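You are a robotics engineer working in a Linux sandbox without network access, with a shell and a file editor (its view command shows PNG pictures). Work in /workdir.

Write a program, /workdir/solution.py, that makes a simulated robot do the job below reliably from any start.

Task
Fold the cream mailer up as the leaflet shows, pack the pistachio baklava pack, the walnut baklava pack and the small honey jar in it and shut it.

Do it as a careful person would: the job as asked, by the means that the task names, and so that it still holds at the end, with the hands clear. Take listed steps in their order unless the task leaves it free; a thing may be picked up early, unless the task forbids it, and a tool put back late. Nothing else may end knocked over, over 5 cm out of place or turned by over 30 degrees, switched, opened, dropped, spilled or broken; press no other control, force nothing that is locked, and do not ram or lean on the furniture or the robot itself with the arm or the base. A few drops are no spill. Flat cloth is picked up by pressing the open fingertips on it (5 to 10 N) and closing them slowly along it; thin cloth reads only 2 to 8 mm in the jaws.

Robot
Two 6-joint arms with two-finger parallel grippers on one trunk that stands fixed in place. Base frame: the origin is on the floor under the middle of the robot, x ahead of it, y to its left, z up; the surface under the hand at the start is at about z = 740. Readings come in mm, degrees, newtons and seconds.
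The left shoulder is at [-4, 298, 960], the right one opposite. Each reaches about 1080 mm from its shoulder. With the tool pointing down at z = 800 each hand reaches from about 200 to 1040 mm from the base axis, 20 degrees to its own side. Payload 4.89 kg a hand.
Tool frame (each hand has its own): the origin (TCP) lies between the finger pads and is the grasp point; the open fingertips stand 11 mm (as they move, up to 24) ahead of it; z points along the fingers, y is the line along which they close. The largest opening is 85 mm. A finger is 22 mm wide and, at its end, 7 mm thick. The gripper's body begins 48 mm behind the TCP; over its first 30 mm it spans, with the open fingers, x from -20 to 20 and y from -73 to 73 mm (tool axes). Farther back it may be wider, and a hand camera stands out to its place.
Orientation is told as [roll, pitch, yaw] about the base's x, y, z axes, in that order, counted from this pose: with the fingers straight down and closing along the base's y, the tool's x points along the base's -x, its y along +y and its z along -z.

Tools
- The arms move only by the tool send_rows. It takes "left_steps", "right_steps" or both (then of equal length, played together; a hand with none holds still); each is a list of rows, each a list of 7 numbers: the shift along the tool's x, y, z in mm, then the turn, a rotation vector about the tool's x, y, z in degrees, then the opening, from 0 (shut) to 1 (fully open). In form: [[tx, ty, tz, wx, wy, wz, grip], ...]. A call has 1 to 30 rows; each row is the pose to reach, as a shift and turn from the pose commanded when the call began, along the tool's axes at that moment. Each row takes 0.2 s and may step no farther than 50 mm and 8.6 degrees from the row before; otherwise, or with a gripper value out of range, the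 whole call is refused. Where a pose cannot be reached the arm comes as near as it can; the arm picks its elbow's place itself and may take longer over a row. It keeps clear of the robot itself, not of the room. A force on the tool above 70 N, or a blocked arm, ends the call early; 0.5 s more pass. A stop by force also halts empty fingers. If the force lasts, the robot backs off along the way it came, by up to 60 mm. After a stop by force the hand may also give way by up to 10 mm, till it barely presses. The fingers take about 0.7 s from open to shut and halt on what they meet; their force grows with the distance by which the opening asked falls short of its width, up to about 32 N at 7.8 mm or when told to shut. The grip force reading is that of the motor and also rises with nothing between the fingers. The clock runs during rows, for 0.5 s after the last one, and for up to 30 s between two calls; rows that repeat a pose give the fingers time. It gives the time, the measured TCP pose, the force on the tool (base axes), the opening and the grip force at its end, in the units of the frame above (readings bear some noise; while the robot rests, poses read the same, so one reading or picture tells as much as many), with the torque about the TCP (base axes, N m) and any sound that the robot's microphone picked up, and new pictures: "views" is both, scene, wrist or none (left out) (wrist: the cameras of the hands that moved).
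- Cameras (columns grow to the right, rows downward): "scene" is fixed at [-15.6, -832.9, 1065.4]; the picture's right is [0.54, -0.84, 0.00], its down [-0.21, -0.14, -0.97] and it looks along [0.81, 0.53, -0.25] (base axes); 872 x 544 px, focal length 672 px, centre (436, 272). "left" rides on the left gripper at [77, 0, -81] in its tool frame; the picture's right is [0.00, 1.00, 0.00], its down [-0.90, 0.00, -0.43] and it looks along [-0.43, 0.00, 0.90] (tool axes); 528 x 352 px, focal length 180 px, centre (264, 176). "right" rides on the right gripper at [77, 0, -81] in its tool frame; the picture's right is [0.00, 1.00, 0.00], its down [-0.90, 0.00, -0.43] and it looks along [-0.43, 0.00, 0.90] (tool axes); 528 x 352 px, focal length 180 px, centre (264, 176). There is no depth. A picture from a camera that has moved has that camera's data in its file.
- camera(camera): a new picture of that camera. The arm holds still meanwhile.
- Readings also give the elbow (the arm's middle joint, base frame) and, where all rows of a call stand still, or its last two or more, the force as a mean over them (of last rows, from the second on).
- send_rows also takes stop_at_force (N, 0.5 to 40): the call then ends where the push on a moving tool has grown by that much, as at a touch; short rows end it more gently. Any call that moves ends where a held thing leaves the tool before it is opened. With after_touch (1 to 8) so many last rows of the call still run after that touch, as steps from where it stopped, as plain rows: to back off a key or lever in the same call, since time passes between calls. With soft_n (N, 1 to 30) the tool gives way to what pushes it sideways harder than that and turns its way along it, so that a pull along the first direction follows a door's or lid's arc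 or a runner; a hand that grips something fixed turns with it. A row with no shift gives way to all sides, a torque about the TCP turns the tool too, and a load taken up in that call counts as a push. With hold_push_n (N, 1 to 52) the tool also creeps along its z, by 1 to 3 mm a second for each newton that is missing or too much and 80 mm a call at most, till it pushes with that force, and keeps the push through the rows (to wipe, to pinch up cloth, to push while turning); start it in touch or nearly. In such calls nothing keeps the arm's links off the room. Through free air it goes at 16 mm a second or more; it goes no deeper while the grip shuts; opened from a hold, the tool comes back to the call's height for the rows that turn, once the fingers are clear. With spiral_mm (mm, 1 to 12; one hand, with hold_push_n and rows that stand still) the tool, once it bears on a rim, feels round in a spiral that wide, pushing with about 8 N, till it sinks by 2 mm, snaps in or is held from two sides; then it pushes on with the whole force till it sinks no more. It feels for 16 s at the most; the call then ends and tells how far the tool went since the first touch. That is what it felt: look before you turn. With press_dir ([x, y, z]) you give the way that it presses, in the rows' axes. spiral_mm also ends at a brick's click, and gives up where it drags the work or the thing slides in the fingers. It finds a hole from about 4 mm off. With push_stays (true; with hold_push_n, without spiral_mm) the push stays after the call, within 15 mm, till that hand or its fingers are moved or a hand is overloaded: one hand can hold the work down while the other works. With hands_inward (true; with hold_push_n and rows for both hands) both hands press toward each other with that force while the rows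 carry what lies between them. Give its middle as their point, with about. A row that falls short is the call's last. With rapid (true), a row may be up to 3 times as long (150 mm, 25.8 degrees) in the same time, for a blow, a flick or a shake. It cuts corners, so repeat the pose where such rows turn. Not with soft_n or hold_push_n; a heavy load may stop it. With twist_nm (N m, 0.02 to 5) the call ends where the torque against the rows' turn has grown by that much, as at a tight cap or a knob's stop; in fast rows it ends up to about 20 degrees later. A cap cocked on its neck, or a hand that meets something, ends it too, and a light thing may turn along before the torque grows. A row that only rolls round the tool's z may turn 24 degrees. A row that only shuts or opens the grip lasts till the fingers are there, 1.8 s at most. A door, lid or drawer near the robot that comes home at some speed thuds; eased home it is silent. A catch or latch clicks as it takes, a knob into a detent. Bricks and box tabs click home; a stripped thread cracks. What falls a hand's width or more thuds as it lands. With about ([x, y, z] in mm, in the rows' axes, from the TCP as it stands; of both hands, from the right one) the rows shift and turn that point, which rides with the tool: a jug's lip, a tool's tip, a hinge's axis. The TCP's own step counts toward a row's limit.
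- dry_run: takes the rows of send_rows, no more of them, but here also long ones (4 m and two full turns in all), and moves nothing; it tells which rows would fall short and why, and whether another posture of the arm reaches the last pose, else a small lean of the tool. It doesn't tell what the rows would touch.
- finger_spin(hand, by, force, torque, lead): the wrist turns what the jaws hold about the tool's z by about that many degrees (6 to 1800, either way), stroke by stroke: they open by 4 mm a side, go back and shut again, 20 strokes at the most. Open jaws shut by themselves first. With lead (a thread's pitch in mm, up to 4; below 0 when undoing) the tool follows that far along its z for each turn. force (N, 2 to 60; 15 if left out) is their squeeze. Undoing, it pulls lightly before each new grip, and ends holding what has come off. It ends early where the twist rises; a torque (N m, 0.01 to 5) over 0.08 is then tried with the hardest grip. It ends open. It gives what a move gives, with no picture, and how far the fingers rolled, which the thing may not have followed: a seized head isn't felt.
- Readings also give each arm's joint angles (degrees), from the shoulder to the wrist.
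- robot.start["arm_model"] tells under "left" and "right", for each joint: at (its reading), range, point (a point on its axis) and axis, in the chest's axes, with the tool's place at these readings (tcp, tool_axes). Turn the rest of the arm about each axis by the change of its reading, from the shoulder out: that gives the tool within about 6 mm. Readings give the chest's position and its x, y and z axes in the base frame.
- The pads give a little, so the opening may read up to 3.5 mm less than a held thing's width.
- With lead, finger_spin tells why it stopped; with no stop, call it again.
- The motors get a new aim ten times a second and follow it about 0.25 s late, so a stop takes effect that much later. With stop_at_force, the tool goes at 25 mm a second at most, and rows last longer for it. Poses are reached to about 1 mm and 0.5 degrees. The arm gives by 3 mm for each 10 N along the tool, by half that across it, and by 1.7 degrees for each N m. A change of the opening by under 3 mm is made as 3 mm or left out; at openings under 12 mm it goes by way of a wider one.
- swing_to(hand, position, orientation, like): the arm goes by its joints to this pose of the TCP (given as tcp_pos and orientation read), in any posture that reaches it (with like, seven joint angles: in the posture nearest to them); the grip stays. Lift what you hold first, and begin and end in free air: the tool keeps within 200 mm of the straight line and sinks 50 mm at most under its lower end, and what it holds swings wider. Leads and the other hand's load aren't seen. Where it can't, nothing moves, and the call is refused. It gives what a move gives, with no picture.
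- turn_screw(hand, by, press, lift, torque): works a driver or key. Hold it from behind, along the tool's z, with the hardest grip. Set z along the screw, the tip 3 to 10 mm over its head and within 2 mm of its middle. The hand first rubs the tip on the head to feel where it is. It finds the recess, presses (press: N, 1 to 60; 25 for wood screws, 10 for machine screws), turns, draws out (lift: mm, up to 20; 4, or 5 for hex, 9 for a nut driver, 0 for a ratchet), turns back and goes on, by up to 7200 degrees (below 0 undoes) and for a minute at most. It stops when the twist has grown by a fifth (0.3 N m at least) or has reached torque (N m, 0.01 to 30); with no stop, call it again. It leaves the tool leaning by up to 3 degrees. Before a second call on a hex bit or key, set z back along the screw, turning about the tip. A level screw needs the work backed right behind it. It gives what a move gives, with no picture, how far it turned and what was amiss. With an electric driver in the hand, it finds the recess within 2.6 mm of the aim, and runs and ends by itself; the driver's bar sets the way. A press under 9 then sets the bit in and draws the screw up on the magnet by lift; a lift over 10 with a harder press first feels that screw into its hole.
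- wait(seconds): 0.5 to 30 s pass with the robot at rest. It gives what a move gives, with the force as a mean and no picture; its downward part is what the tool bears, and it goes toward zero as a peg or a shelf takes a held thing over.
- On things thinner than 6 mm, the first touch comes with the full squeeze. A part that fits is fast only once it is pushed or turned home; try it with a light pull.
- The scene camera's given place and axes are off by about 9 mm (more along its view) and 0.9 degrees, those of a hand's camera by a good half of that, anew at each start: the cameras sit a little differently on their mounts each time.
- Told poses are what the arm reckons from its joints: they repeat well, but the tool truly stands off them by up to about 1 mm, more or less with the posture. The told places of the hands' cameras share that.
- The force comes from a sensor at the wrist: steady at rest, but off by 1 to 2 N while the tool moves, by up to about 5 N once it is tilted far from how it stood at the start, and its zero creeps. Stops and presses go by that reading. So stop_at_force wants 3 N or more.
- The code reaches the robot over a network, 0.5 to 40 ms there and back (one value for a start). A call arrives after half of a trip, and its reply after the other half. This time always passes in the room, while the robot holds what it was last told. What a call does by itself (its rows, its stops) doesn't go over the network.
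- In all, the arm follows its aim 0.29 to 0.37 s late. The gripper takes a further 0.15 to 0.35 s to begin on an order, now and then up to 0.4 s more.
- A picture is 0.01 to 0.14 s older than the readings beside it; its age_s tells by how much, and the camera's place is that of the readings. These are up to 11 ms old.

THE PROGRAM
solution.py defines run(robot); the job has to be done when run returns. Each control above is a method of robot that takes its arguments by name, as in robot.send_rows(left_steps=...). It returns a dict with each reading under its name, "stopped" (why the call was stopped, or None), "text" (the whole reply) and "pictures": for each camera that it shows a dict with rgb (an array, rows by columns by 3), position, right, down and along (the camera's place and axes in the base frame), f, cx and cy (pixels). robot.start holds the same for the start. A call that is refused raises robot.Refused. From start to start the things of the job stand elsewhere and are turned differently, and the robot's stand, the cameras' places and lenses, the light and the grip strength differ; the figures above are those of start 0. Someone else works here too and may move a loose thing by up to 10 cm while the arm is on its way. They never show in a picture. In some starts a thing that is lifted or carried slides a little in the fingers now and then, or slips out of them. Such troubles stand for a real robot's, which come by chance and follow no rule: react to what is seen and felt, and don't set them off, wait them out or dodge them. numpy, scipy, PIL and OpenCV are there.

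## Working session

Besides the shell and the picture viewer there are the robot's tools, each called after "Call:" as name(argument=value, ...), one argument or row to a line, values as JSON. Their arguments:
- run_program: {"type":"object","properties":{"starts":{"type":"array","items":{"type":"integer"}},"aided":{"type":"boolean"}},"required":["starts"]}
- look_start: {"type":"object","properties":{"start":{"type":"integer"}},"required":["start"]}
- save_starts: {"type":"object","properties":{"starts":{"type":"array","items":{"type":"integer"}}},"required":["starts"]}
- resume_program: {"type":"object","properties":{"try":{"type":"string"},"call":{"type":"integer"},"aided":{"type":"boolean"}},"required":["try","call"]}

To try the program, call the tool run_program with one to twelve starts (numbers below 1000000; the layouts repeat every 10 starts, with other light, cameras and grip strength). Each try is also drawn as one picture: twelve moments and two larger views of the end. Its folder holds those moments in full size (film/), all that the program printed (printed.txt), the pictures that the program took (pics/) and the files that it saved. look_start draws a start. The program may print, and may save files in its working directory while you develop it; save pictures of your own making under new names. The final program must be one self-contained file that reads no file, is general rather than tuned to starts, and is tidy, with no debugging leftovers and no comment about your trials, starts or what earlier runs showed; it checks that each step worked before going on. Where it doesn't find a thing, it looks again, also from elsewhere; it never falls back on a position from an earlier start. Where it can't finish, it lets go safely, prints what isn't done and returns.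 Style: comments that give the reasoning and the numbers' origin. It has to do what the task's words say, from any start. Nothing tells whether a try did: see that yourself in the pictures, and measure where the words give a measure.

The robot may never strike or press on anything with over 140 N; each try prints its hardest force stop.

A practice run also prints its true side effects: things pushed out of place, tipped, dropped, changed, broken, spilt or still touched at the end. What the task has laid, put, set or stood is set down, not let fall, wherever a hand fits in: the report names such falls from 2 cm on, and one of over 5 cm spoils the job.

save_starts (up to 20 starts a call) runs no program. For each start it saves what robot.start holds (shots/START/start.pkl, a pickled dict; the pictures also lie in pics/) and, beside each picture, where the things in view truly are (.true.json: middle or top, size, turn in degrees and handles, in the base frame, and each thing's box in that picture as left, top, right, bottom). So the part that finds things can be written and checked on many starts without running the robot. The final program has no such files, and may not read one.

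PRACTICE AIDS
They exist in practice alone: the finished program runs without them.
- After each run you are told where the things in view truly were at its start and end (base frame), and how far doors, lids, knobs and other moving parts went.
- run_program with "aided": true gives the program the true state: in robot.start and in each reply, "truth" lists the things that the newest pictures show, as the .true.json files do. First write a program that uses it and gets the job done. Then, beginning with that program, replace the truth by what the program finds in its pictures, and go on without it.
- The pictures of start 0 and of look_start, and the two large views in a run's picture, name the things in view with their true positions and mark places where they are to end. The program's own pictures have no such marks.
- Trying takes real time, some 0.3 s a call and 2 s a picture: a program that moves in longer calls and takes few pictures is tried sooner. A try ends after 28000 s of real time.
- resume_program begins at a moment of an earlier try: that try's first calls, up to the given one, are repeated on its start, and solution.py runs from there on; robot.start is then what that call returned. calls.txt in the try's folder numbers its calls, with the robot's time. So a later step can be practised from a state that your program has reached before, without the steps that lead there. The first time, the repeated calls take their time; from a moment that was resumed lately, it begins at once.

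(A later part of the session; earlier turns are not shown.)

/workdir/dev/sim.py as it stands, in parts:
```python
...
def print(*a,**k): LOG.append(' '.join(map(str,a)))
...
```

Call:
run_program(
  starts=[45,46,50,52,53],
  aided=true,
)

```text
start 45: the program ran to its end; ended at 746 s after 317 calls; force stops 0; side effects: none; picture: runs/082_start45/film.png
truly, at the start (base frame, mm): cream mailer middle [705.0, -354.0, 741.0], turned -163.0 degrees; pistachio baklava pack middle [904.0, -58.0, 754.0], turned 48.0 degrees; cream mailer inside top [706.0, -357.0, 743.0], turned -163.0 degrees; walnut baklava pack middle [941.0, -171.0, 754.0], turned 137.0 degrees; small honey jar middle [526.0, -590.0, 756.0], turned -117.0 degrees; cream mailer right inner wall middle [522.0, -411.0, 741.0], turned to 0.0 degrees (shut 90.0, open 0.0); cream mailer right wall top middle [554.0, -401.0, 741.0], turned to 0.0 degrees (shut 90.0, open 0.0); cream mailer right back ear middle [621.0, -470.0, 741.0], turned to 0.0 degrees (shut 90.0, open 0.0); cream mailer right outer wall middle [586.0, -391.0, 741.0], turned to -0.0 degrees (shut 90.0, open 0.0); cream mailer right lid wing middle [657.0, -550.0, 741.0], turned to 0.0 degrees (shut 90.0, open 0.0); cream mailer right front ear middle [569.0, -306.0, 741.0], turned to -0.0 degrees (shut 90.0, open 0.0); cream mailer back wall middle [731.0, -437.0, 741.0], turned to -0.0 degrees (shut 90.0, open 0.0); cream mailer lid middle [756.0, -518.0, 741.0], turned to -0.0 degrees (shut 90.0, open 0.0); cream mailer front wall middle [679.0, -271.0, 741.0], turned to 0.0 degrees (shut 90.0, open 0.0); cream mailer tuck flap middle [781.0, -596.0, 741.0], turned to -0.0 degrees (shut 90.0, open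 0.0); cream mailer left front ear middle [789.0, -237.0, 741.0], turned to -0.0 degrees (shut 90.0, open 0.0)
truly, at the end (base frame, mm): cream mailer middle [719.0, -299.0, 741.0], turned -107.0 degrees; pistachio baklava pack middle [728.0, -251.0, 757.0], turned -18.0 degrees; cream mailer inside top [722.0, -300.0, 743.0], turned -107.0 degrees; walnut baklava pack middle [724.0, -296.0, 757.0], turned 162.0 degrees; small honey jar middle [687.0, -340.0, 759.0], turned 44.0 degrees; cream mailer right wall top middle [692.0, -385.0, 803.0], turned to 89.2 degrees (shut 90.0, open 0.0); cream mailer front wall middle [664.0, -282.0, 772.0], turned to 89.5 degrees (shut 90.0, open 0.0); cream mailer tuck flap middle [667.0, -283.0, 771.0], turned to 88.1 degrees (shut 90.0, open 0.0); cream mailer right lid wing middle [695.0, -378.0, 778.0], turned to 89.0 degrees (shut 90.0, open 0.0); cream mailer lid middle [719.0, -299.0, 800.0], turned to 91.5 degrees (shut 90.0, open 0.0); cream mailer right outer wall middle [691.0, -388.0, 772.0], turned to 89.5 degrees (shut 90.0, open 0.0); cream mailer right inner wall middle [693.0, -381.0, 773.0], turned to 90.2 degrees (shut 90.0, open 0.0); cream mailer left wall top middle [745.0, -213.0, 803.0], turned to 88.8 degrees (shut 90.0, open 0.0); cream mailer left lid wing middle [744.0, -220.0, 778.0], turned to 89.0 degrees (shut 90.0, open 0.0); cream mailer left inner wall middle [744.0, -216.0, 773.0], turned to 90.5 degrees (shut 90.0, open 0.0); cream mailer back wall middle [772.0, -315.0, 772.0], turned to 90.9 degrees (shut 90.0, open 0.0)
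truly, parts that move: cream mailer right inner wall turns from 90 (shut) to 0 (open) degrees: 0 at the start, -0.1 to 110.5 on the way, 90.2 at the end; cream mailer right wall top turns from 90 (shut) to 0 (open) degrees: 0 at the start, 0 to 98.8 on the way, 89.2 at the end; cream mailer right back ear turns from 90 (shut) to 0 (open) degrees: 0 at the start, -42.6 to 161.5 on the way, 89.5 at the end; cream mailer right outer wall turns from 90 (shut) to 0 (open) degrees: -0 at the start, -0 to 90.4 on the way, 89.5 at the end; cream mailer right lid wing turns from 90 (shut) to 0 (open) degrees: 0 at the start, 0 to 92.4 on the way, 89 at the end; cream mailer right front ear turns from 90 (shut) to 0 (open) degrees: -0 at the start, -33.1 to 162.2 on the way, 89.5 at the end; cream mailer back wall turns from 90 (shut) to 0 (open) degrees: -0 at the start, -1.3 to 150.4 on the way, 90.9 at the end; cream mailer lid turns from 90 (shut) to 0 (open) degrees: -0 at the start, -23.9 to 91.5 on the way, 91.5 at the end

start 46: the program ran to its end; ended at 722 s after 313 calls; force stops 1, the hardest at 70 N; side effects: none; picture: runs/082_start46/film.png
truly, at the start (base frame, mm): cream mailer middle [781.0, 328.0, 741.0], turned -118.0 degrees; pistachio baklava pack middle [862.0, 684.0, 754.0], turned 170.0 degrees; cream mailer inside top [785.0, 326.0, 743.0], turned -118.0 degrees; walnut baklava pack middle [806.0, 579.0, 754.0], turned 102.0 degrees; small honey jar middle [786.0, -65.0, 756.0], turned 94.0 degrees; cream mailer right inner wall middle [691.0, 159.0, 741.0], turned to 0.0 degrees (shut 90.0, open 0.0); cream mailer right wall top middle [707.0, 189.0, 741.0], turned to 0.0 degrees (shut 90.0, open 0.0); cream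 mailer right outer wall middle [723.0, 219.0, 741.0], turned to -0.0 degrees (shut 90.0, open 0.0); cream mailer right front ear middle [651.0, 267.0, 741.0], turned to -0.0 degrees (shut 90.0, open 0.0); cream mailer front wall middle [705.0, 369.0, 742.0], turned to 0.0 degrees (shut 90.0, open 0.0); cream mailer right back ear middle [802.0, 186.0, 741.0], turned to 0.0 degrees (shut 90.0, open 0.0); cream mailer left front ear middle [760.0, 470.0, 742.0], turned to -0.0 degrees (shut 90.0, open 0.0)
truly, at the end (base frame, mm): cream mailer middle [741.0, 149.0, 741.0], turned -88.0 degrees; cream mailer left wall top middle [739.0, 239.0, 802.0], turned to 91.5 degrees (shut 90.0, open 0.0); cream mailer front wall middle [685.0, 147.0, 772.0], turned to 89.5 degrees (shut 90.0, open 0.0); cream mailer tuck flap middle [688.0, 147.0, 771.0], turned to 88.1 degrees (shut 90.0, open 0.0); cream mailer left lid wing middle [740.0, 231.0, 778.0], turned to 89.0 degrees (shut 90.0, open 0.0); cream mailer lid middle [742.0, 149.0, 800.0], turned to 91.5 degrees (shut 90.0, open 0.0); cream mailer left outer wall middle [739.0, 242.0, 772.0], turned to 89.6 degrees (shut 90.0, open 0.0); cream mailer left inner wall middle [739.0, 235.0, 772.0], turned to 87.9 degrees (shut 90.0, open 0.0); cream mailer right wall top middle [744.0, 59.0, 802.0], turned to 92.5 degrees (shut 90.0, open 0.0); cream mailer right lid wing middle [745.0, 67.0, 778.0], turned to 89.0 degrees (shut 90.0, open 0.0); cream mailer right inner wall middle [744.0, 63.0, 772.0], turned to 86.8 degrees (shut 90.0, open 0.0); cream mailer right outer wall middle [744.0, 55.0, 772.0], turned to 89.6 degrees (shut 90.0, open 0.0); cream mailer back wall middle [797.0, 151.0, 772.0], turned to 90.9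 degrees (shut 90.0, open 0.0)
truly, parts that move: cream mailer right inner wall turns from 90 (shut) to 0 (open) degrees: 0 at the start, 0 to 109.5 on the way, 86.8 at the end; cream mailer right wall top turns from 90 (shut) to 0 (open) degrees: 0 at the start, -0.1 to 98.5 on the way, 92.5 at the end; cream mailer right outer wall turns from 90 (shut) to 0 (open) degrees: -0 at the start, -0 to 90.4 on the way, 89.6 at the end; cream mailer right front ear turns from 90 (shut) to 0 (open) degrees: -0 at the start, -33.8 to 162.9 on the way, 89.5 at the end; cream mailer front wall turns from 90 (shut) to 0 (open) degrees: 0 at the start, 0 to 148.3 on the way, 89.5 at the end; cream mailer right back ear turns from 90 (shut) to 0 (open) degrees: 0 at the start, -41.6 to 159.4 on the way, 89.5 at the end; cream mailer left front ear turns from 90 (shut) to 0 (open) degrees: -0 at the start, -33.8 to 162.4 on the way, 89.5 at the end; cream mailer back wall turns from 90 (shut) to 0 (open) degrees: 0 at the start, -1.3 to 150.2 on the way, 90.9 at the end

start 50: the program ran to its end; ended at 551 s after 242 calls; force stops 1, the hardest at 70 N; side effects: gift pistachio on the floor; picture: runs/082_start50/film.png
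truly, at the start (base frame, mm): cream mailer middle [703.0, -388.0, 741.0], turned -131.0 degrees; pistachio baklava pack middle [865.0, -105.0, 754.0], turned -60.0 degrees; cream mailer inside top [706.0, -390.0, 743.0], turned -131.0 degrees; walnut baklava pack middle [1039.0, -184.0, 754.0], turned -22.0 degrees; small honey jar middle [434.0, -520.0, 756.0], turned 113.0 degrees; cream mailer right front ear middle [563.0, -419.0, 741.0], turned to -0.0 degrees (shut 90.0, open 0.0); cream mailer right inner wall middle [579.0, -533.0, 741.0], turned to 0.0 degrees (shut 90.0, open 0.0); cream mailer right wall top middle [600.0, -508.0, 741.0], turned to 0.0 degrees (shut 90.0, open 0.0); cream mailer right outer wall middle [623.0, -482.0, 741.0], turned to -0.0 degrees (shut 90.0, open 0.0); cream mailer left front ear middle [713.0, -245.0, 741.0], turned to -0.0 degrees (shut 90.0, open 0.0); cream mailer front wall middle [638.0, -331.0, 741.0], turned to 0.0 degrees (shut 90.0, open 0.0); cream mailer right back ear middle [693.0, -531.0, 741.0], turned to 0.0 degrees (shut 90.0, open 0.0); cream mailer left inner wall middle [828.0, -243.0, 741.0], turned to 0.0 degrees (shut 90.0, open 0.0); cream mailer left wall top middle [806.0, -268.0, 741.0], turned to 0.0 degrees (shut 90.0, open 0.0); cream mailer left outer wall middle [784.0, -294.0, 741.0], turned to -0.0 degrees (shut 90.0, open 0.0); cream mailer back wall middle [769.0, -445.0, 741.0], turned to -0.0 degrees (shut 90.0, open 0.0)
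truly, at the end (base frame, mm): cream mailer middle [699.0, -331.0, 741.0], turned -106.0 degrees; pistachio baklava pack middle [529.0, -65.0, 14.0], turned -164.0 degrees; cream mailer inside top [702.0, -332.0, 743.0], turned -106.0 degrees; walnut baklava pack middle [655.0, -650.0, 754.0], turned -20.0 degrees; small honey jar middle [434.0, -520.0, 756.0], turned 113.0 degrees; cream mailer right wall top middle [674.0, -417.0, 803.0], turned to 88.0 degrees (shut 90.0, open 0.0); cream mailer front wall middle [644.0, -315.0, 772.0], turned to 90.2 degrees (shut 90.0, open 0.0); cream mailer right lid wing middle [733.0, -449.0, 858.0], turned to 8.0 degrees (shut 90.0, open 0.0); cream mailer tuck flap middle [780.0, -353.0, 936.0], turned to -0.0 degrees (shut 90.0, open 0.0); cream mailer right inner wall middle [675.0, -414.0, 773.0], turned to 91.3 degrees (shut 90.0, open 0.0); cream mailer right outer wall middle [673.0, -421.0, 772.0], turned to 89.5 degrees (shut 90.0, open 0.0); cream mailer lid middle [764.0, -349.0, 856.0], turned to -11.0 degrees (shut 90.0, open 0.0); cream mailer left wall top middle [723.0, -244.0, 802.0], turned to 92.7 degrees (shut 90.0, open 0.0); cream mailer left inner wall middle [722.0, -247.0, 772.0], turned to 86.7 degrees (shut 90.0, open 0.0); cream mailer left outer wall middle [724.0, -240.0, 772.0], turned to 89.6 degrees (shut 90.0, open 0.0); cream mailer back wall middle [753.0, -346.0, 772.0], turned to 89.4 degrees (shut 90.0, open 0.0)
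truly, parts that move: cream mailer right front ear turns from 90 (shut) to 0 (open) degrees: -0 at the start, -44.4 to 162.2 on the way, 89.5 at the end; cream mailer right inner wall turns from 90 (shut) to 0 (open) degrees: 0 at the start, 0 to 110.2 on the way, 91.3 at the end; cream mailer right wall top turns from 90 (shut) to 0 (open) degrees: 0 at the start, -0.1 to 99.1 on the way, 88 at the end; cream mailer right outer wall turns from 90 (shut) to 0 (open) degrees: -0 at the start, -0 to 90.4 on the way, 89.5 at the end; cream mailer left front ear turns from 90 (shut) to 0 (open) degrees: -0 at the start, -44.4 to 161.1 on the way, 89.5 at the end; cream mailer front wall turns from 90 (shut) to 0 (open) degrees: 0 at the start, 0 to 150.9 on the way, 90.2 at the end; cream mailer right back ear turns from 90 (shut) to 0 (open) degrees: 0 at the start, -45.9 to 160.9 on the way, 89.5 at the end; cream mailer left inner wall turns from 90 (shut) to 0 (open) degrees: 0 at the start, 0 to 109.6 on the way, 86.7 at the end
TROUBLE j.pack(PISTACHIO) the pistachio baklava pack is not to be seen

start 52: the program ran to its end; ended at 834 s after 349 calls; force stops 0; side effects: none; picture: runs/082_start52/film.png
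truly, at the start (base frame, mm): cream mailer middle [796.0, 337.0, 741.0], turned -107.0 degrees; pistachio baklava pack middle [742.0, 548.0, 754.0], turned -100.0 degrees; cream mailer inside top [799.0, 336.0, 743.0], turned -107.0 degrees; walnut baklava pack middle [858.0, 596.0, 754.0], turned 177.0 degrees; small honey jar middle [963.0, -67.0, 756.0], turned 180.0 degrees; cream mailer left front ear middle [748.0, 472.0, 741.0], turned to -0.0 degrees (shut 90.0, open 0.0); cream mailer front wall middle [713.0, 363.0, 741.0], turned to 0.0 degrees (shut 90.0, open 0.0); cream mailer left outer wall middle [833.0, 455.0, 741.0], turned to -0.0 degrees (shut 90.0, open 0.0); cream mailer left wall top middle [843.0, 487.0, 741.0], turned to 0.0 degrees (shut 90.0, open 0.0); cream mailer left inner wall middle [853.0, 519.0, 741.0], turned to 0.0 degrees (shut 90.0, open 0.0); cream mailer right inner wall middle [738.0, 155.0, 741.0], turned to 0.0 degrees (shut 90.0, open 0.0); cream mailer right front ear middle [680.0, 253.0, 741.0], turned to -0.0 degrees (shut 90.0, open 0.0); cream mailer right wall top middle [748.0, 186.0, 741.0], turned to 0.0 degrees (shut 90.0, open 0.0); cream mailer right outer wall middle [759.0, 219.0, 741.0], turned to -0.0 degrees (shut 90.0, open 0.0)
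truly, at the end (base frame, mm): cream mailer middle [768.0, 88.0, 741.0], turned -108.0 degrees; pistachio baklava pack middle [783.0, 134.0, 757.0], turned 162.0 degrees; cream mailer inside top [772.0, 87.0, 743.0], turned -108.0 degrees; walnut baklava pack middle [768.0, 92.0, 757.0], turned 162.0 degrees; small honey jar middle [741.0, 49.0, 759.0], turned -116.0 degrees; cream mailer front wall middle [714.0, 106.0, 772.0], turned to 89.5 degrees (shut 90.0, open 0.0); cream mailer tuck flap middle [717.0, 105.0, 771.0], turned to 88.1 degrees (shut 90.0, open 0.0); cream mailer left wall top middle [796.0, 174.0, 803.0], turned to 88.6 degrees (shut 90.0, open 0.0); cream mailer lid middle [768.0, 88.0, 800.0], turned to 91.5 degrees (shut 90.0, open 0.0); cream mailer left lid wing middle [794.0, 166.0, 778.0], turned to 89.0 degrees (shut 90.0, open 0.0); cream mailer right wall top middle [740.0, 3.0, 803.0], turned to 89.5 degrees (shut 90.0, open 0.0); cream mailer left inner wall middle [795.0, 171.0, 773.0], turned to 90.7 degrees (shut 90.0, open 0.0); cream mailer left outer wall middle [797.0, 177.0, 772.0], turned to 89.5 degrees (shut 90.0, open 0.0); cream mailer right lid wing middle [743.0, 10.0, 778.0], turned to 89.0 degrees (shut 90.0, open 0.0); cream mailer right outer wall middle [739.0, -1.0, 772.0], turned to 89.5 degrees (shut 90.0, open 0.0); cream mailer right inner wall middle [741.0, 6.0, 773.0], turned to 89.9 degrees (shut 90.0, open 0.0)
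truly, parts that move: cream mailer left front ear turns from 90 (shut) to 0 (open) degrees: -0 at the start, -31.4 to 162.8 on the way, 89.5 at the end; cream mailer front wall turns from 90 (shut) to 0 (open) degrees: 0 at the start, 0 to 147.8 on the way, 89.5 at the end; cream mailer left outer wall turns from 90 (shut) to 0 (open) degrees: -0 at the start, -0 to 90.4 on the way, 89.5 at the end; cream mailer left wall top turns from 90 (shut) to 0 (open) degrees: 0 at the start, -0.3 to 99 on the way, 88.6 at the end; cream mailer left inner wall turns from 90 (shut) to 0 (open) degrees: 0 at the start, 0 to 110 on the way, 90.7 at the end; cream mailer right inner wall turns from 90 (shut) to 0 (open) degrees: 0 at the start, 0 to 110.2 on the way, 89.9 at the end; cream mailer right front ear turns from 90 (shut) to 0 (open) degrees: -0 at the start, -31.4 to 163 on the way, 89.5 at the end; cream mailer right wall top turns from 90 (shut) to 0 (open) degrees: 0 at the start, 0 to 99.1 on the way, 89.5 at the end

start 53: the program ran to its end; ended at 764 s after 334 calls; force stops 0; side effects: none; picture: runs/082_start53/film.png
truly, at the start (base frame, mm): cream mailer middle [660.0, -375.0, 741.0], turned -128.0 degrees; pistachio baklava pack middle [987.0, -53.0, 754.0], turned 8.0 degrees; cream mailer inside top [663.0, -377.0, 743.0], turned -128.0 degrees; walnut baklava pack middle [1085.0, -209.0, 754.0], turned 170.0 degrees; small honey jar middle [465.0, -541.0, 756.0], turned -106.0 degrees; cream mailer right inner wall middle [543.0, -527.0, 741.0], turned to 0.0 degrees (shut 90.0, open 0.0); cream mailer right wall top middle [564.0, -500.0, 741.0], turned to 0.0 degrees (shut 90.0, open 0.0); cream mailer right outer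 wall middle [584.0, -473.0, 741.0], turned to -0.0 degrees (shut 90.0, open 0.0); cream mailer right front ear middle [522.0, -414.0, 741.0], turned to -0.0 degrees (shut 90.0, open 0.0); cream mailer right back ear middle [658.0, -518.0, 741.0], turned to 0.0 degrees (shut 90.0, open 0.0); cream mailer left front ear middle [662.0, -232.0, 741.0], turned to -0.0 degrees (shut 90.0, open 0.0); cream mailer right lid wing middle [733.0, -563.0, 741.0], turned to 0.0 degrees (shut 90.0, open 0.0); cream mailer front wall middle [591.0, -322.0, 741.0], turned to 0.0 degrees (shut 90.0, open 0.0); cream mailer back wall middle [729.0, -428.0, 741.0], turned to -0.0 degrees (shut 90.0, open 0.0); cream mailer left inner wall middle [776.0, -223.0, 741.0], turned to 0.0 degrees (shut 90.0, open 0.0); cream mailer left wall top middle [756.0, -250.0, 741.0], turned to 0.0 degrees (shut 90.0, open 0.0)
truly, at the end (base frame, mm): cream mailer middle [707.0, -313.0, 741.0], turned -106.0 degrees; pistachio baklava pack middle [719.0, -263.0, 757.0], turned -16.0 degrees; cream mailer inside top [711.0, -315.0, 743.0], turned -106.0 degrees; walnut baklava pack middle [706.0, -306.0, 757.0], turned 164.0 degrees; small honey jar middle [681.0, -357.0, 759.0], turned -9.0 degrees; cream mailer right wall top middle [683.0, -400.0, 802.0], turned to 90.6 degrees (shut 90.0, open 0.0); cream mailer front wall middle [652.0, -298.0, 772.0], turned to 89.5 degrees (shut 90.0, open 0.0); cream mailer tuck flap middle [655.0, -299.0, 771.0], turned to 88.1 degrees (shut 90.0, open 0.0); cream mailer lid middle [708.0, -314.0, 800.0], turned to 91.5 degrees (shut 90.0, open 0.0); cream mailer right lid wing middle [686.0, -393.0, 778.0], turned to 89.0 degrees (shut 90.0, open 0.0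); cream mailer right outer wall middle [682.0, -404.0, 772.0], turned to 89.5 degrees (shut 90.0, open 0.0); cream mailer right inner wall middle [684.0, -397.0, 772.0], turned to 88.7 degrees (shut 90.0, open 0.0); cream mailer left wall top middle [731.0, -227.0, 802.0], turned to 90.7 degrees (shut 90.0, open 0.0); cream mailer left lid wing middle [730.0, -234.0, 778.0], turned to 89.0 degrees (shut 90.0, open 0.0); cream mailer left inner wall middle [730.0, -230.0, 772.0], turned to 88.6 degrees (shut 90.0, open 0.0); cream mailer back wall middle [761.0, -329.0, 772.0], turned to 90.9 degrees (shut 90.0, open 0.0)
truly, parts that move: cream mailer right inner wall turns from 90 (shut) to 0 (open) degrees: 0 at the start, 0 to 110.5 on the way, 88.7 at the end; cream mailer right wall top turns from 90 (shut) to 0 (open) degrees: 0 at the start, 0 to 99 on the way, 90.6 at the end; cream mailer right outer wall turns from 90 (shut) to 0 (open) degrees: -0 at the start, -0 to 90.4 on the way, 89.5 at the end; cream mailer right front ear turns from 90 (shut) to 0 (open) degrees: -0 at the start, -41.9 to 161.9 on the way, 89.5 at the end; cream mailer right back ear turns from 90 (shut) to 0 (open) degrees: 0 at the start, -50.4 to 162.5 on the way, 89.5 at the end; cream mailer left front ear turns from 90 (shut) to 0 (open) degrees: -0 at the start, -41.9 to 162 on the way, 89.5 at the end; cream mailer right lid wing turns from 90 (shut) to 0 (open) degrees: 0 at the start, 0 to 93.6 on the way, 89 at the end; cream mailer front wall turns from 90 (shut) to 0 (open) degrees: 0 at the start, 0 to 150.2 on the way, 89.5 at the end
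```

```bash
cd /workdir; grep -n "^   !\|pressed at\|strip off" runs/082_start*/log.txt | grep -v "click\|held thing left" | cut -c1-230; echo; tail -28 runs/082_start50/log.txt | cut -c1-260; awk '$2>470' runs/082_start50/calls.txt | awk '{printf "%s:%s%s ", $1,$2,substr($4,1,1)} END{print ""}'
```

```text
runs/082_start45/log.txt:11:   ! stopped in row 6 (right hand): the force on the tool changed by as much as was asked; the commanded pose now lies on the row's line, as far along as the tool got
runs/082_start45/log.txt:19:   ! stopped in row 6 (right hand): the force on the tool changed by as much as was asked; the commanded pose now lies on the row's line, as far along as the tool got
runs/082_start45/log.txt:61:  strip off -0.5
runs/082_start45/log.txt:64:pressed at [87.8  2.1 89.2] L 1.4 0.7 30.2 R 1.8 0.3 24.4 | [0. 0. 0.]  iR=88 tR=92
runs/082_start45/log.txt:70:  strip off -0.6
runs/082_start45/log.txt:73:pressed at [-88.1   1.7  89.6] L 2.0 -5.1 23.9 R -0.3 0.6 30.3 | [0. 0. 0.]  back=89 tL=89 iL=90
runs/082_start45/log.txt:81:   ! stopped in row 6 (right hand): the force on the tool changed by as much as was asked; the commanded pose now lies on the row's line, as far along as the tool got
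runs/082_start45/log.txt:92:   ! stopped in row 6 (right hand): the force on the tool changed by as much as was asked; the commanded pose now lies on the row's line, as far along as the tool got
runs/082_start45/log.txt:103:   ! stopped in row 6 (right hand): the force on the tool changed by as much as was asked; the commanded pose now lies on the row's line, as far along as the tool got
runs/082_start46/log.txt:13:   ! stopped in row 6 (left hand): the force on the tool changed by as much as was asked; the commanded pose now lies on the row's line, as far along as the tool got
runs/082_start46/log.txt:46:   ! stopped in row 11 (right hand): the force on the tool passed its limit at 70 N (the readings are from after the stop); the commanded pose is now the measured one
runs/082_start46/log.txt:53:  strip off -0.4
runs/082_start46/log.txt:55:pressed at [-89.3   0.9  89.4] L 1.6 -4.2 24.6 R -1.4 -1.1 30.5 | [ 0.  0. -1.]  tL=94 iL=86
runs/082_start46/log.txt:62:  strip off -0.5
runs/082_start46/log.txt:64:pressed at [87.  -0.5 88.9] L 0.1 -2.6 30.0 R -0.6 -4.2 23.3 | [0. 1. 0.]  iR=87 tR=94 back=89
runs/082_start46/log.txt:72:   ! stopped in row 6 (left hand): the force on the tool changed by as much as was asked; the commanded pose now lies on the row's line, as far along as the tool got
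runs/082_start46/log.txt:83:   ! stopped in row 6 (left hand): the force on the tool changed by as much as was asked; the commanded pose now lies on the row's line, as far along as the tool got
runs/082_start46/log.txt:97:   ! stopped in row 6 (left hand): the force on the tool changed by as much as was asked; the commanded pose now lies on the row's line, as far along as the tool got
runs/082_start50/log.txt:17:   ! stopped in row 6 (right hand): the force on the tool changed by as much as was asked; the commanded pose now lies on the row's line, as far along as the tool got
runs/082_start50/log.txt:58:   ! stopped in row 3 (left hand): the force on the tool passed its limit at 70 N (the readings are from after the stop); the commanded pose is now the measured one
runs/082_start50/log.txt:62:  strip off -4.0
runs/082_start50/log.txt:64:pressed at [90.9  0.9 89.2] L 0.9 0.5 2.8 R 1.5 -0.3 23.2 | [-4.  1.  0.]  tR=88 iR=91
runs/082_start50/log.txt:71:  strip off -0.9
runs/082_start50/log.txt:73:pressed at [-86.7   1.7  88.9] L 2.1 -6.1 24.0 R -1.3 -0.8 29.5 | [-1.  0.  0.]  iL=87 tL=94
runs/082_start50/log.txt:83:   ! heard: thud, thud
runs/082_start52/log.txt:11:   ! stopped in row 6 (left hand): the force on the tool changed by as much as was asked; the commanded pose now lies on the row's line, as far along as the tool got
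runs/082_start52/log.txt:20:   ! stopped in row 6 (left hand): the force on the tool changed by as much as was asked; the commanded pose now lies on the row's line, as far along as the tool got
runs/082_start52/log.txt:73:  strip off -0.3
runs/082_start52/log.txt:76:pressed at [87.5  2.  89. ] L -0.3 0.2 30.0 R 1.2 -3.4 24.0 | [0. 1. 0.]  iR=89 tR=92
runs/082_start52/log.txt:82:  strip off 0.3
runs/082_start52/log.txt:85:pressed at [-88.8  -0.5  88.4] L 1.5 -5.1 23.9 R 2.1 -0.8 29.8 | [1. 3. 0.]  back=89 tL=89 iL=91
runs/082_start52/log.txt:93:   ! stopped in row 6 (left hand): the force on the tool changed by as much as was asked; the commanded pose now lies on the row's line, as far along as the tool got
runs/082_start52/log.txt:104:   ! stopped in row 6 (left hand): the force on the tool changed by as much as was asked; the commanded pose now lies on the row's line, as far along as the tool got
runs/082_start52/log.txt:115:   ! stopped in row 6 (right hand): the force on the tool changed by as much as was asked; the commanded pose now lies on the row's line, as far along as the tool got
runs/082_start53/log.txt:11:   ! stopped in row 6 (right hand): the force on the tool changed by as much as was asked; the commanded pose now lies on the row's line, as far along as the tool got
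runs/082_start53/log.txt:19:   ! stopped in row 6 (right hand): the force on the tool changed by as much as was asked; the commanded pose now lies on the row's line, as far along as the tool got
runs/082_start53/log.txt:61:  strip off -0.9
runs/082_start53/log.txt:64:pressed at [86.4  2.1 89. ] L 1.3 -2.0 30.2 R 0.7 0.0 22.9 | [ 0. -1.  0.]  tR=93 iR=87
runs/082_start53/log.txt:70:  strip off -1.1
runs/082_start53/log.txt:73:pressed at [-88.1   0.7  89.5] L 2.2 -8.7 24.7 R 0.7 0.9 29.0 | [0. 1. 0.]  iL=89 tL=92
runs/082_start53/log.txt:81:   ! stopped in row 6 (right hand): the force on the tool changed by as much as was asked; the commanded pose now lies on the row's line, as far along as the tool got
runs/082_start53/log.txt:94:   ! stopped in row 6 (right hand): the force on the tool changed by as much as was asked; the commanded pose now lies on the row's line, as far along as the tool got
runs/082_start53/log.txt:108:   ! stopped in row 6 (right hand): the force on the tool changed by as much as was asked; the commanded pose now lies on the row's line, as far along as the tool got

dragged L 0.2 0.1 2.5 R 7.8 -1.3 30.4 | [-7.  0.  0.]  tR=80 iR=100
  strip off -4.0
opened L 0.9 -0.6 3.7 R -0.6 1.3 0.3 | [-4.  1.  0.]  iR=99
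pressed at [90.9  0.9 89.2] L 0.9 0.5 2.8 R 1.5 -0.3 23.2 | [-4.  1.  0.]  tR=88 iR=91
see 11 r m 0.56 moved [-3.  2. -0.] err [ 1.  1. -0.] feL+6 | 
see 12 l m 0.58 moved [-0.  1. -0.] err [ 1.  2. -1.]  | 
rolled L 1.4 0.0 1.2 R 1.0 -0.7 31.2 | [-1. -1.  0.]  iL=60 tL=99 oL=90
pinched 9.3 L -1.5 0.6 3.3 R 0.8 -1.5 31.4 | [-1. -1.  0.]  iL=110 tL=70 beL=90
   ! heard: click, click
dragged L -2.4 -7.4 29.0 R -0.7 -1.0 31.1 | [-2.  0.  0.]  iL=99 tL=81
  strip off -0.9
opened L -0.9 2.2 5.2 R -0.0 -1.9 32.9 | [-1.  0.  0.]  iL=98
pressed at [-86.7   1.7  88.9] L 2.1 -6.1 24.0 R -1.3 -0.8 29.5 | [-1.  0.  0.]  iL=87 tL=94
see 13 l m 0.52 moved [ 0.  1. -1.] err [ 1.  1. -0.]  | 
== j.fold_up() 453.2
see 14 r m 0.60 moved [ 1. -1.  0.] err [0. 1. 0.]  | 
  pick pistachio baklava pack right 49.29953101877209 [ 0.3 -0.5 -0.8]
  seen (array([ 865.1, -106.7,  120. ]), np.float64(0.9543909685086156)) [ 0.7  1.1 -0.1]
  gap 44.0 24.7
   ! heard: thud / stopped in row 11 (right hand): the held thing left the tool; the commanded pose is now the measured one
  lost pistachio baklava pack
  down [ 29.3  62.5 258.4] [ 0.9 -0.1  0.4]
   ! heard: thud, thud
see 15 r m 0.58 moved [ 1. -1. -1.] err [-0. -1.  0.]  | 
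  inside 16 pist None true [-208.8 -236.7 -726. ]
see 17 r m 0.58 moved [ 0. -0.  0.] err [ 0. -1.  0.]  | 
  inside 18 pist None true [-208.8 -236.7 -726. ]
TROUBLE j.pack(PISTACHIO) the pistachio baklava pack is not to be seen
200:470.9s 201:472.5s 202:474.3s 203:476.4s 204:476.4c 205:480.1s 206:483.2s 207:483.2c 208:484.5s 209:487.1s 210:489.1s 211:491.0s 212:495.7s 213:497.1s 214:499.1s 215:500.4s 216:502.2s 217:502.3c 218:505.7s 219:505.8c 220:509.2s 221:510.9s 222:510.9c 223:512.2s 224:515.3s 225:515.3c 226:516.6s 227:521.2s 228:521.2c 229:522.5s 230:527.3s 231:527.3c 232:528.6s 233:533.3s 234:533.4c 235:534.6s 236:540.0s 237:540.0c 238:541.3s 239:547.3s 240:547.3c 241:548.6s 242:551.0s 
```

View /workdir/runs/082_start50/film.png

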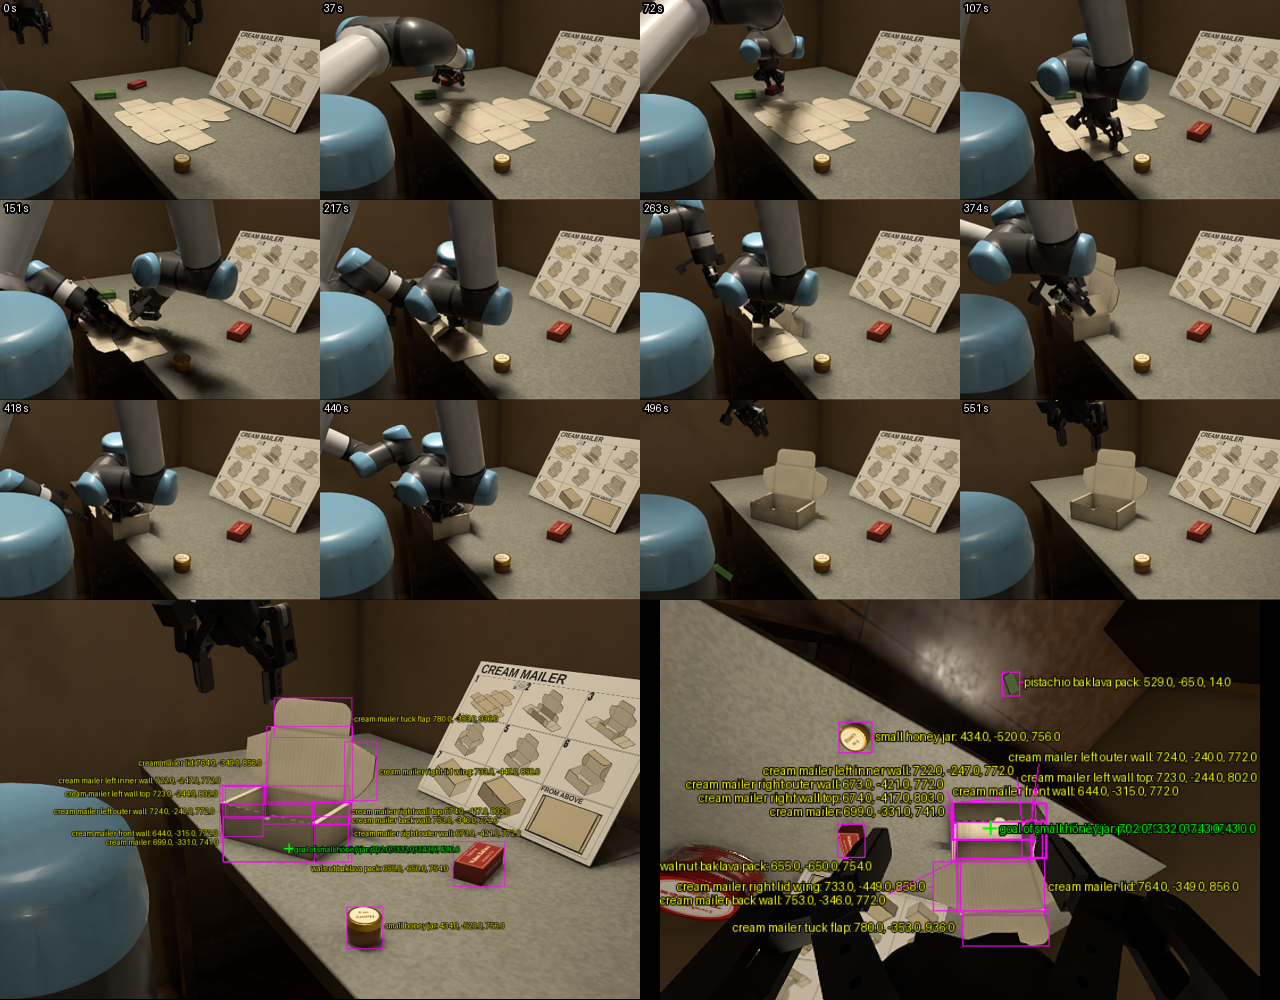

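```bash
cd /workdir && sed -n 1,20p runs/082_start50/log.txt | cut -c1-200; sed -n 54,60p runs/082_start50/log.txt | cut -c1-200; sed -n 42,48p runs/082_start46/log.txt | cut -c1-200; echo; for f in runs/0[4-8]*/log.txt; do python3 - "$f" <<'EOF'
import sys,re
f=sys.argv[1]; o=[]
for l in open(f):
    m=re.match(r'\s+held \d+ off \(tool\) \[(.*?)\] tilt (\S+)',l)
    if m: v=[float(x) for x in m.group(1).split()]; o.append('%.0f/%s'%(v[2],m.group(2)[:3].replace('Non','-')))
    if l.startswith('  lost'): o.append('LOST')
    m=re.match(r'\s+gap (\S+) (\S+)',l)
    if m: o.append('(%.0fN)'%float(m.group(2)))
if o: print(f.split('/')[1],' '.join(o))
EOF
done
```

```text
== j.survey() 24.9
place (40.636762240207915, array([ 627.5, -283.6, -135.1]), 1)
place (41.90894945617908, array([ 700.7, -328.7, -105.1]), 1)
== j.choose_places() 27.2
ready? pistachio baklava pack 47.44109562280192
ready? walnut baklava pack -27.44392149414173
  to [ 655.3 -651.4  -21.2] [240. 280.   0.]
  pick walnut baklava pack right 11.134577095352885 [ 0.5 -0.2 -0.8]
  seen (array([1039.1, -184.6,  157.8]), np.float64(0.9671024884015184)) [ 0.3  1.1 -3. ]
  gap 37.2 0.0
  pick walnut baklava pack right -35.98206007824201 [ 0.7 -0.1 -0.7]
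  draw walnut baklava pack right [-129.9  -75.     0. ] 20.734750402596962 17.25
  pick walnut baklava pack right 25.234750402596962 [ 0.3 -0.1 -0.9]
  seen (array([ 961.6, -200.4,  166.5]), np.float64(0.9628223280559488)) [-0.6 -0.1 -0.5]
  gap 44.3 24.6
  held 0 off (tool) [ 2.  -0.3  0.3] tilt 0
   ! stopped in row 6 (right hand): the force on the tool changed by as much as was asked; the commanded pose now lies on the row's line, as far along as the tool got
  down [1.1 0.3 1.1] [ 0.1 -1.5  1.1]
ready? small honey jar 65.25754926993156
ready? pistachio baklava pack 47.44109562280192
see 9 r m 0.63 moved [-0.  1. -0.] err [ 0.  1. -0.]  | feR=91
== ears 329.5
see 10 r m 0.64 moved [0. 1. 0.] err [-0.  1. -0.] feL+5 | front=90 back=89
rolled L 2.0 -0.2 30.2 R -2.2 0.6 3.0 | [-1.  0.  0.]  tR=99 iR=60 oR=90
   ! stopped in row 3 (left hand): the force on the tool passed its limit at 70 N (the readings are from after the stop); the commanded pose is now the measured one
pinched 9.3 L 0.3 0.4 2.8 R 2.3 1.5 7.1 | [-7.  0.  0.]  feR=90 tR=70 iR=110
   ! heard: click, click
see 7 l m 0.61 moved [-1.  1. -0.] err [-0.  1. -0.] beR-9 | 
see 8 l m 0.59 moved [-1.  1. -0.] err [-1.  2. -0.] beR-9 | beL=90
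see 9 l m 0.61 moved [0. 1. 0.] err [-0.  1. -0.] beR-9 feR+5 | front=83 feL=91
== ears 281.9
   ! stopped in row 11 (right hand): the force on the tool passed its limit at 70 N (the readings are from after the stop); the commanded pose is now the measured one
see 10 l m 0.63 moved [-0.  2. -1.] err [-1.  2. -0.] beR-9 feR+6 | front=89 back=87
see 11 l m 0.63 moved [-0.  1.  0.] err [-0.  2. -0.] beR-9 feR+8 | 

048_start0 (19N)
048_start3 (23N) (23N) (24N) (24N) (14N)
048_start6 (17N) (16N)
049_start20 (22N) (22N) (21N) (17N) (18N)
049_start21 (21N) (21N) (21N) (21N) (21N) (0N) (17N)
049_start24 (23N) (23N) (23N) (24N)
049_start26 (21N) (21N) (17N)
049_start29 (35N)
055_start21 (28N) 0/0 (0N) (25N) 0/1
057_start21 (28N) 0/0 (0N) (28N) -1/0 (28N) -0/0 (25N) -2/0 (21N) -0/0
057_start22 (30N) 0/0 (0N) (25N) 1/0 (30N) 3/1 (30N) -0/0 (24N) 0/0
057_start24 (0N) (31N) 0/0 (30N) 1/0 (23N) -1/0 (30N) 1/0 (30N) 4/3 (23N) 1/0
057_start25 (23N) -0/0 (24N) -1/0 (23N) 1/0 (23N) 1/0 (19N) 0/0
057_start27 (25N) 7/1 (25N) 6/2 (18N) -0/0
057_start29 (38N) -1/0
058_start23 (0N) (28N) 4/1 (28N) 1/0 (28N) -1/0 (27N) -1/0 (21N) -0/0
058_start28 (0N) (18N) 0/0 (20N) -0/0 (17N) -1/0 (18N) 0/0 (15N) 0/0
058_start29 (37N) 0/0 (37N) 1/0 (37N) 1/0 1/0 (37N) 0/0 0/0 (38N) -0/0 -0/0
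058_start30 (40N) -1/0
058_start33 (26N) -1/0 (25N) -2/0 (25N) 0/0 (25N) -2/0 (25N) 0/0
058_start36 (23N) 0/0 (22N) 0/0 (17N) 0/0
061_start29 (38N) 0/0 (38N) 0/0 (38N) 1/0 (37N) -1/0
061_start30 (40N) -0/0 (40N) 1/0 (41N) 1/0 (0N) (40N) 0/0
061_start31 (23N) -1/0 (24N) -1/0 (24N) 0/0 (23N) -1/0 (0N) (20N) 0/0
061_start32 (43N) 0/0 (0N) (42N) 4/1
063_start32 (42N) -0/0 (34N) 2/0 (43N) 0/0 (43N) 1/0 (34N) 1/0
063_start34 (38N) 0/0 (38N) -1/0 (38N) -1/0 (38N) -0/0 (38N) -0/0 (38N) 0/0
063_start35 (20N) 1/0 (20N) 1/0 (21N) -0/0 (20N) 0/0 (15N) -0/1
063_start37 (21N) -0/0 (21N) 1/0 (21N) -0/0
063_start38 (28N) -1/0 (27N) 0/0 (26N) -0/0 (25N) 0/0 (26N) 0/0
063_start39 (15N) 3/1 (16N) 0/0 (15N) -0/0 (15N) 0/0
067_start42 (19N) -1/0 (20N) 2/0
082_start45 (40N) 0/0 (41N) 1/0 (40N) -0/0 (41N) 0/0 (41N) -0/0
082_start46 (22N) -0/0 (22N) -0/0 (22N) -0/0 (0N) (21N) -0/0
082_start50 (0N) (25N) 0/0 (25N) LOST
082_start52 (26N) -1/0 (19N) 0/0 (26N) 0/0 (25N) -0/0 (19N) 1/0
082_start53 (16N) -1/0 (16N) -1/0 (16N) 1/0 (16N) -1/0 (0N) (16N) 1/0
```

```bash
cd /workdir && grep -n -B3 -A6 "thud" runs/0[4-7]*/log.txt | cut -c1-210 | head -70; cat src/35_items.py
```

```text
# ---------------------------------------------------------------- the things to pack

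def prism(outline, height):
    return np.array([(x, y, z) for x, y in outline for z in (0, height)], float)


# Sizes as measured in pictures from the hand cameras.
CIRCLE = np.array([(np.cos(a), np.sin(a)) for a in np.radians(np.arange(0, 360, 15))])
PACK_SHAPE = prism([(44, 22), (-44, 22), (-44, -22), (44, -22)], 28)
JAR_SHAPE = prism(21 * CIRCLE, 33)
JAR_LABEL, JAR_RIM = (prism(radius * CIRCLE, 33)[1::2] for radius in (18, 20))
PISTACHIO, WALNUT, JAR = 'pistachio baklava pack', 'walnut baklava pack', 'small honey jar'
# name: (shape, hue, hue tolerance, least saturation): green, red and amber
THINGS = {PISTACHIO: (PACK_SHAPE, 110, 40, 0.25), WALNUT: (PACK_SHAPE, 0, 17, 0.38),
          JAR: (JAR_SHAPE, 42, 22, 0.42)}


def colour_mask(view, name):
    """Pixels of a thing's colour, once the grey of the table has taken out the colour cast."""
    rgb = cv2.GaussianBlur(view.rgb, (0, 0), 0.6)
    top = rgb.max(2)
    pale = (rgb.min(2) > 0.72 * top) & (top > 50) & (top < 235)
    if pale.any():
        grey = np.median(rgb[pale], axis=0)
        rgb = rgb * (grey.mean() / grey)
    hue, saturation, value = cv2.split(cv2.cvtColor(rgb, cv2.COLOR_RGB2HSV))
    _, own_hue, tolerance, least = THINGS[name]
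    return (abs(wrap(hue - own_hue)) < tolerance) & (saturation > least) & (saturation * value > 8)


def climb(score, x, strides):
    """Pattern search: the best x near the given one, and its score."""
    best = score(x)
    moves = np.vstack([np.eye(len(x)), -np.eye(len(x))])
    for stride in strides:
        for _ in range(12):
            higher, trial = max(((score(x + stride * m), x + stride * m) for m in moves), key=first)
            if higher <= best:
                break
            best, x = higher, trial
    return x, best


def fit_pack(view, blob, level):
    """Pose at which a pack standing at `level` best covers a blob of its colour, and the overlap."""
    zoom = 4                                # drawn finer than the pixels, for a smooth overlap
    corner = blob.min(0) - 40
    size = (blob.max(0) - corner + 41)[::-1]

    def drawn(pixels):
        fine = np.round((pixels - corner + 0.5) * zoom - 0.5).clip(-9999, 9999).astype(np.int32)
        return cv2.fillConvexPoly(np.zeros(size * zoom, np.uint8), cv2.convexHull(fine), 1)

    def overlap(pose):
        model = drawn(view.project(on_table(pose, PACK_SHAPE + level * Z)))
        return np.count_nonzero(model & seen) / np.count_nonzero(model | seen)

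    seen = drawn(np.vstack([blob + 0.25, blob - 0.25]))     # the hull covers the lettering too
    middle = view.ground(blob.mean(0), level + 15)[:2]
    start = max((np.r_[middle, yaw] for yaw in range(0, 180, 15)), key=overlap)
    return climb(overlap, start, (6, 3, 1.5, 0.7, 0.3))


def fit_jar(view, blob, level):
    """Pose at which the jar's outline and its label's rim best lie on lines near an amber blob.

    Lines serve better than shades, as the white label may be dark in the hand's shadow.
    """
    near_side = view.ground(blob.mean(0), level + 20)        # a slanting view shows no other
    pose = np.r_[(near_side + 15 * unit(near_side - view.eye))[:2], 0]
    for reach, blur in ((24, 1.0), (3, 0.5)):
        rings = [view.project(on_table(pose, shape + level * Z)) for shape in (JAR_SHAPE, JAR_LABEL)]
        lines = [along_outline(convex(ring), 1) for ring in rings]
        pixels, across = (np.vstack(part) for part in zip(*lines))
        shifts = np.array([(x, y, 0) for x, y in product(np.linspace(-reach, reach, 25), repeat=2)])
        top = on_table(pose, (level + 30) * Z)
        moved = view.project(top + shifts) - view.project(top)
        match = view.response(pixels + moved[:, None], across, blur).mean(1)
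        pose = pose + shifts[match.argmax()]
    return pose, match.max()


def find_thing(view, name, edge, expected=None, level=0.0):
    """Best (pose, match) of a thing standing on the table in this view, or None."""
    rows, columns = np.indices(view.light.shape)
    pixels = np.dstack([columns, rows])
    # The floor is brown like the honey, so what lies before the table's edge is left out.
    mask = colour_mask(view, name) & (relative(edge, view.ground(pixels, level))[..., 1] > 3)
    widened = cv2.dilate(mask.astype(np.uint8), np.ones((2, 2), np.uint8))
    count, labels = cv2.connectedComponents(widened)
    # A jar's outline matches by a half or more and clutter by about 0.4; a pack overlaps by about 0.9.
    fit, enough = (fit_jar, 0.47) if name == JAR else (fit_pack, 0.78)
    fits = []
    for label in np.flatnonzero(np.bincount(labels[mask], minlength=count) > 9):
        blob = pixels[mask & (labels == label)]
        spot = view.ground(blob.mean(0), level)
        size = np.ptp(blob, axis=0).max() / np.ptp(view.project(spot + THINGS[name][0]), axis=0).max()
        if norm(spot - view.eye) < 900 and 0.3 < size < 1.7 and view.shows(blob, 1).all():
            fits.append(fit(view, blob, level))
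    if name == JAR and expected is not None:
        # From straight above only its cap's rim is amber: too thin for a blob, but telling.
        pose, match = fit_jar(view, view.project(on_table(expected, [(level + 20) * Z])), level)
        rim = view.project(on_table(pose, JAR_RIM + level * Z))
        fits.append((pose, match + 0.1 * (view.sample(widened, rim[None]).mean() > 0.15)))
    return max((f for f in fits if f[1] > enough), key=last, default=None)


def looks_like_table(view, points, edge):
    """Whether the picture has the table's own tint and about its brightness at all these points."""
    rgb = np.log(cv2.GaussianBlur(view.rgb, (0, 0), 1.2) + 12)
    middle = relative(edge, points.mean(0))[0]
    grid = [(middle + x, y, 0) for x in range(-200, 201, 20) for y in range(20, 300, 20)]
    around = view.project(on_table(edge, grid))
    table = np.median(view.sample(rgb, around[view.shows(around, 1)][None])[0], axis=0)
    change = view.sample(rgb, view.project(points)[None])[0] - table
    # In logarithms, so that a shadow (half the light) changes all three colours alike.
    return np.ptp(change, axis=1).max() < 0.2 and -0.7 < change.mean(1).min() and change.mean(1).max() < 0.45
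```

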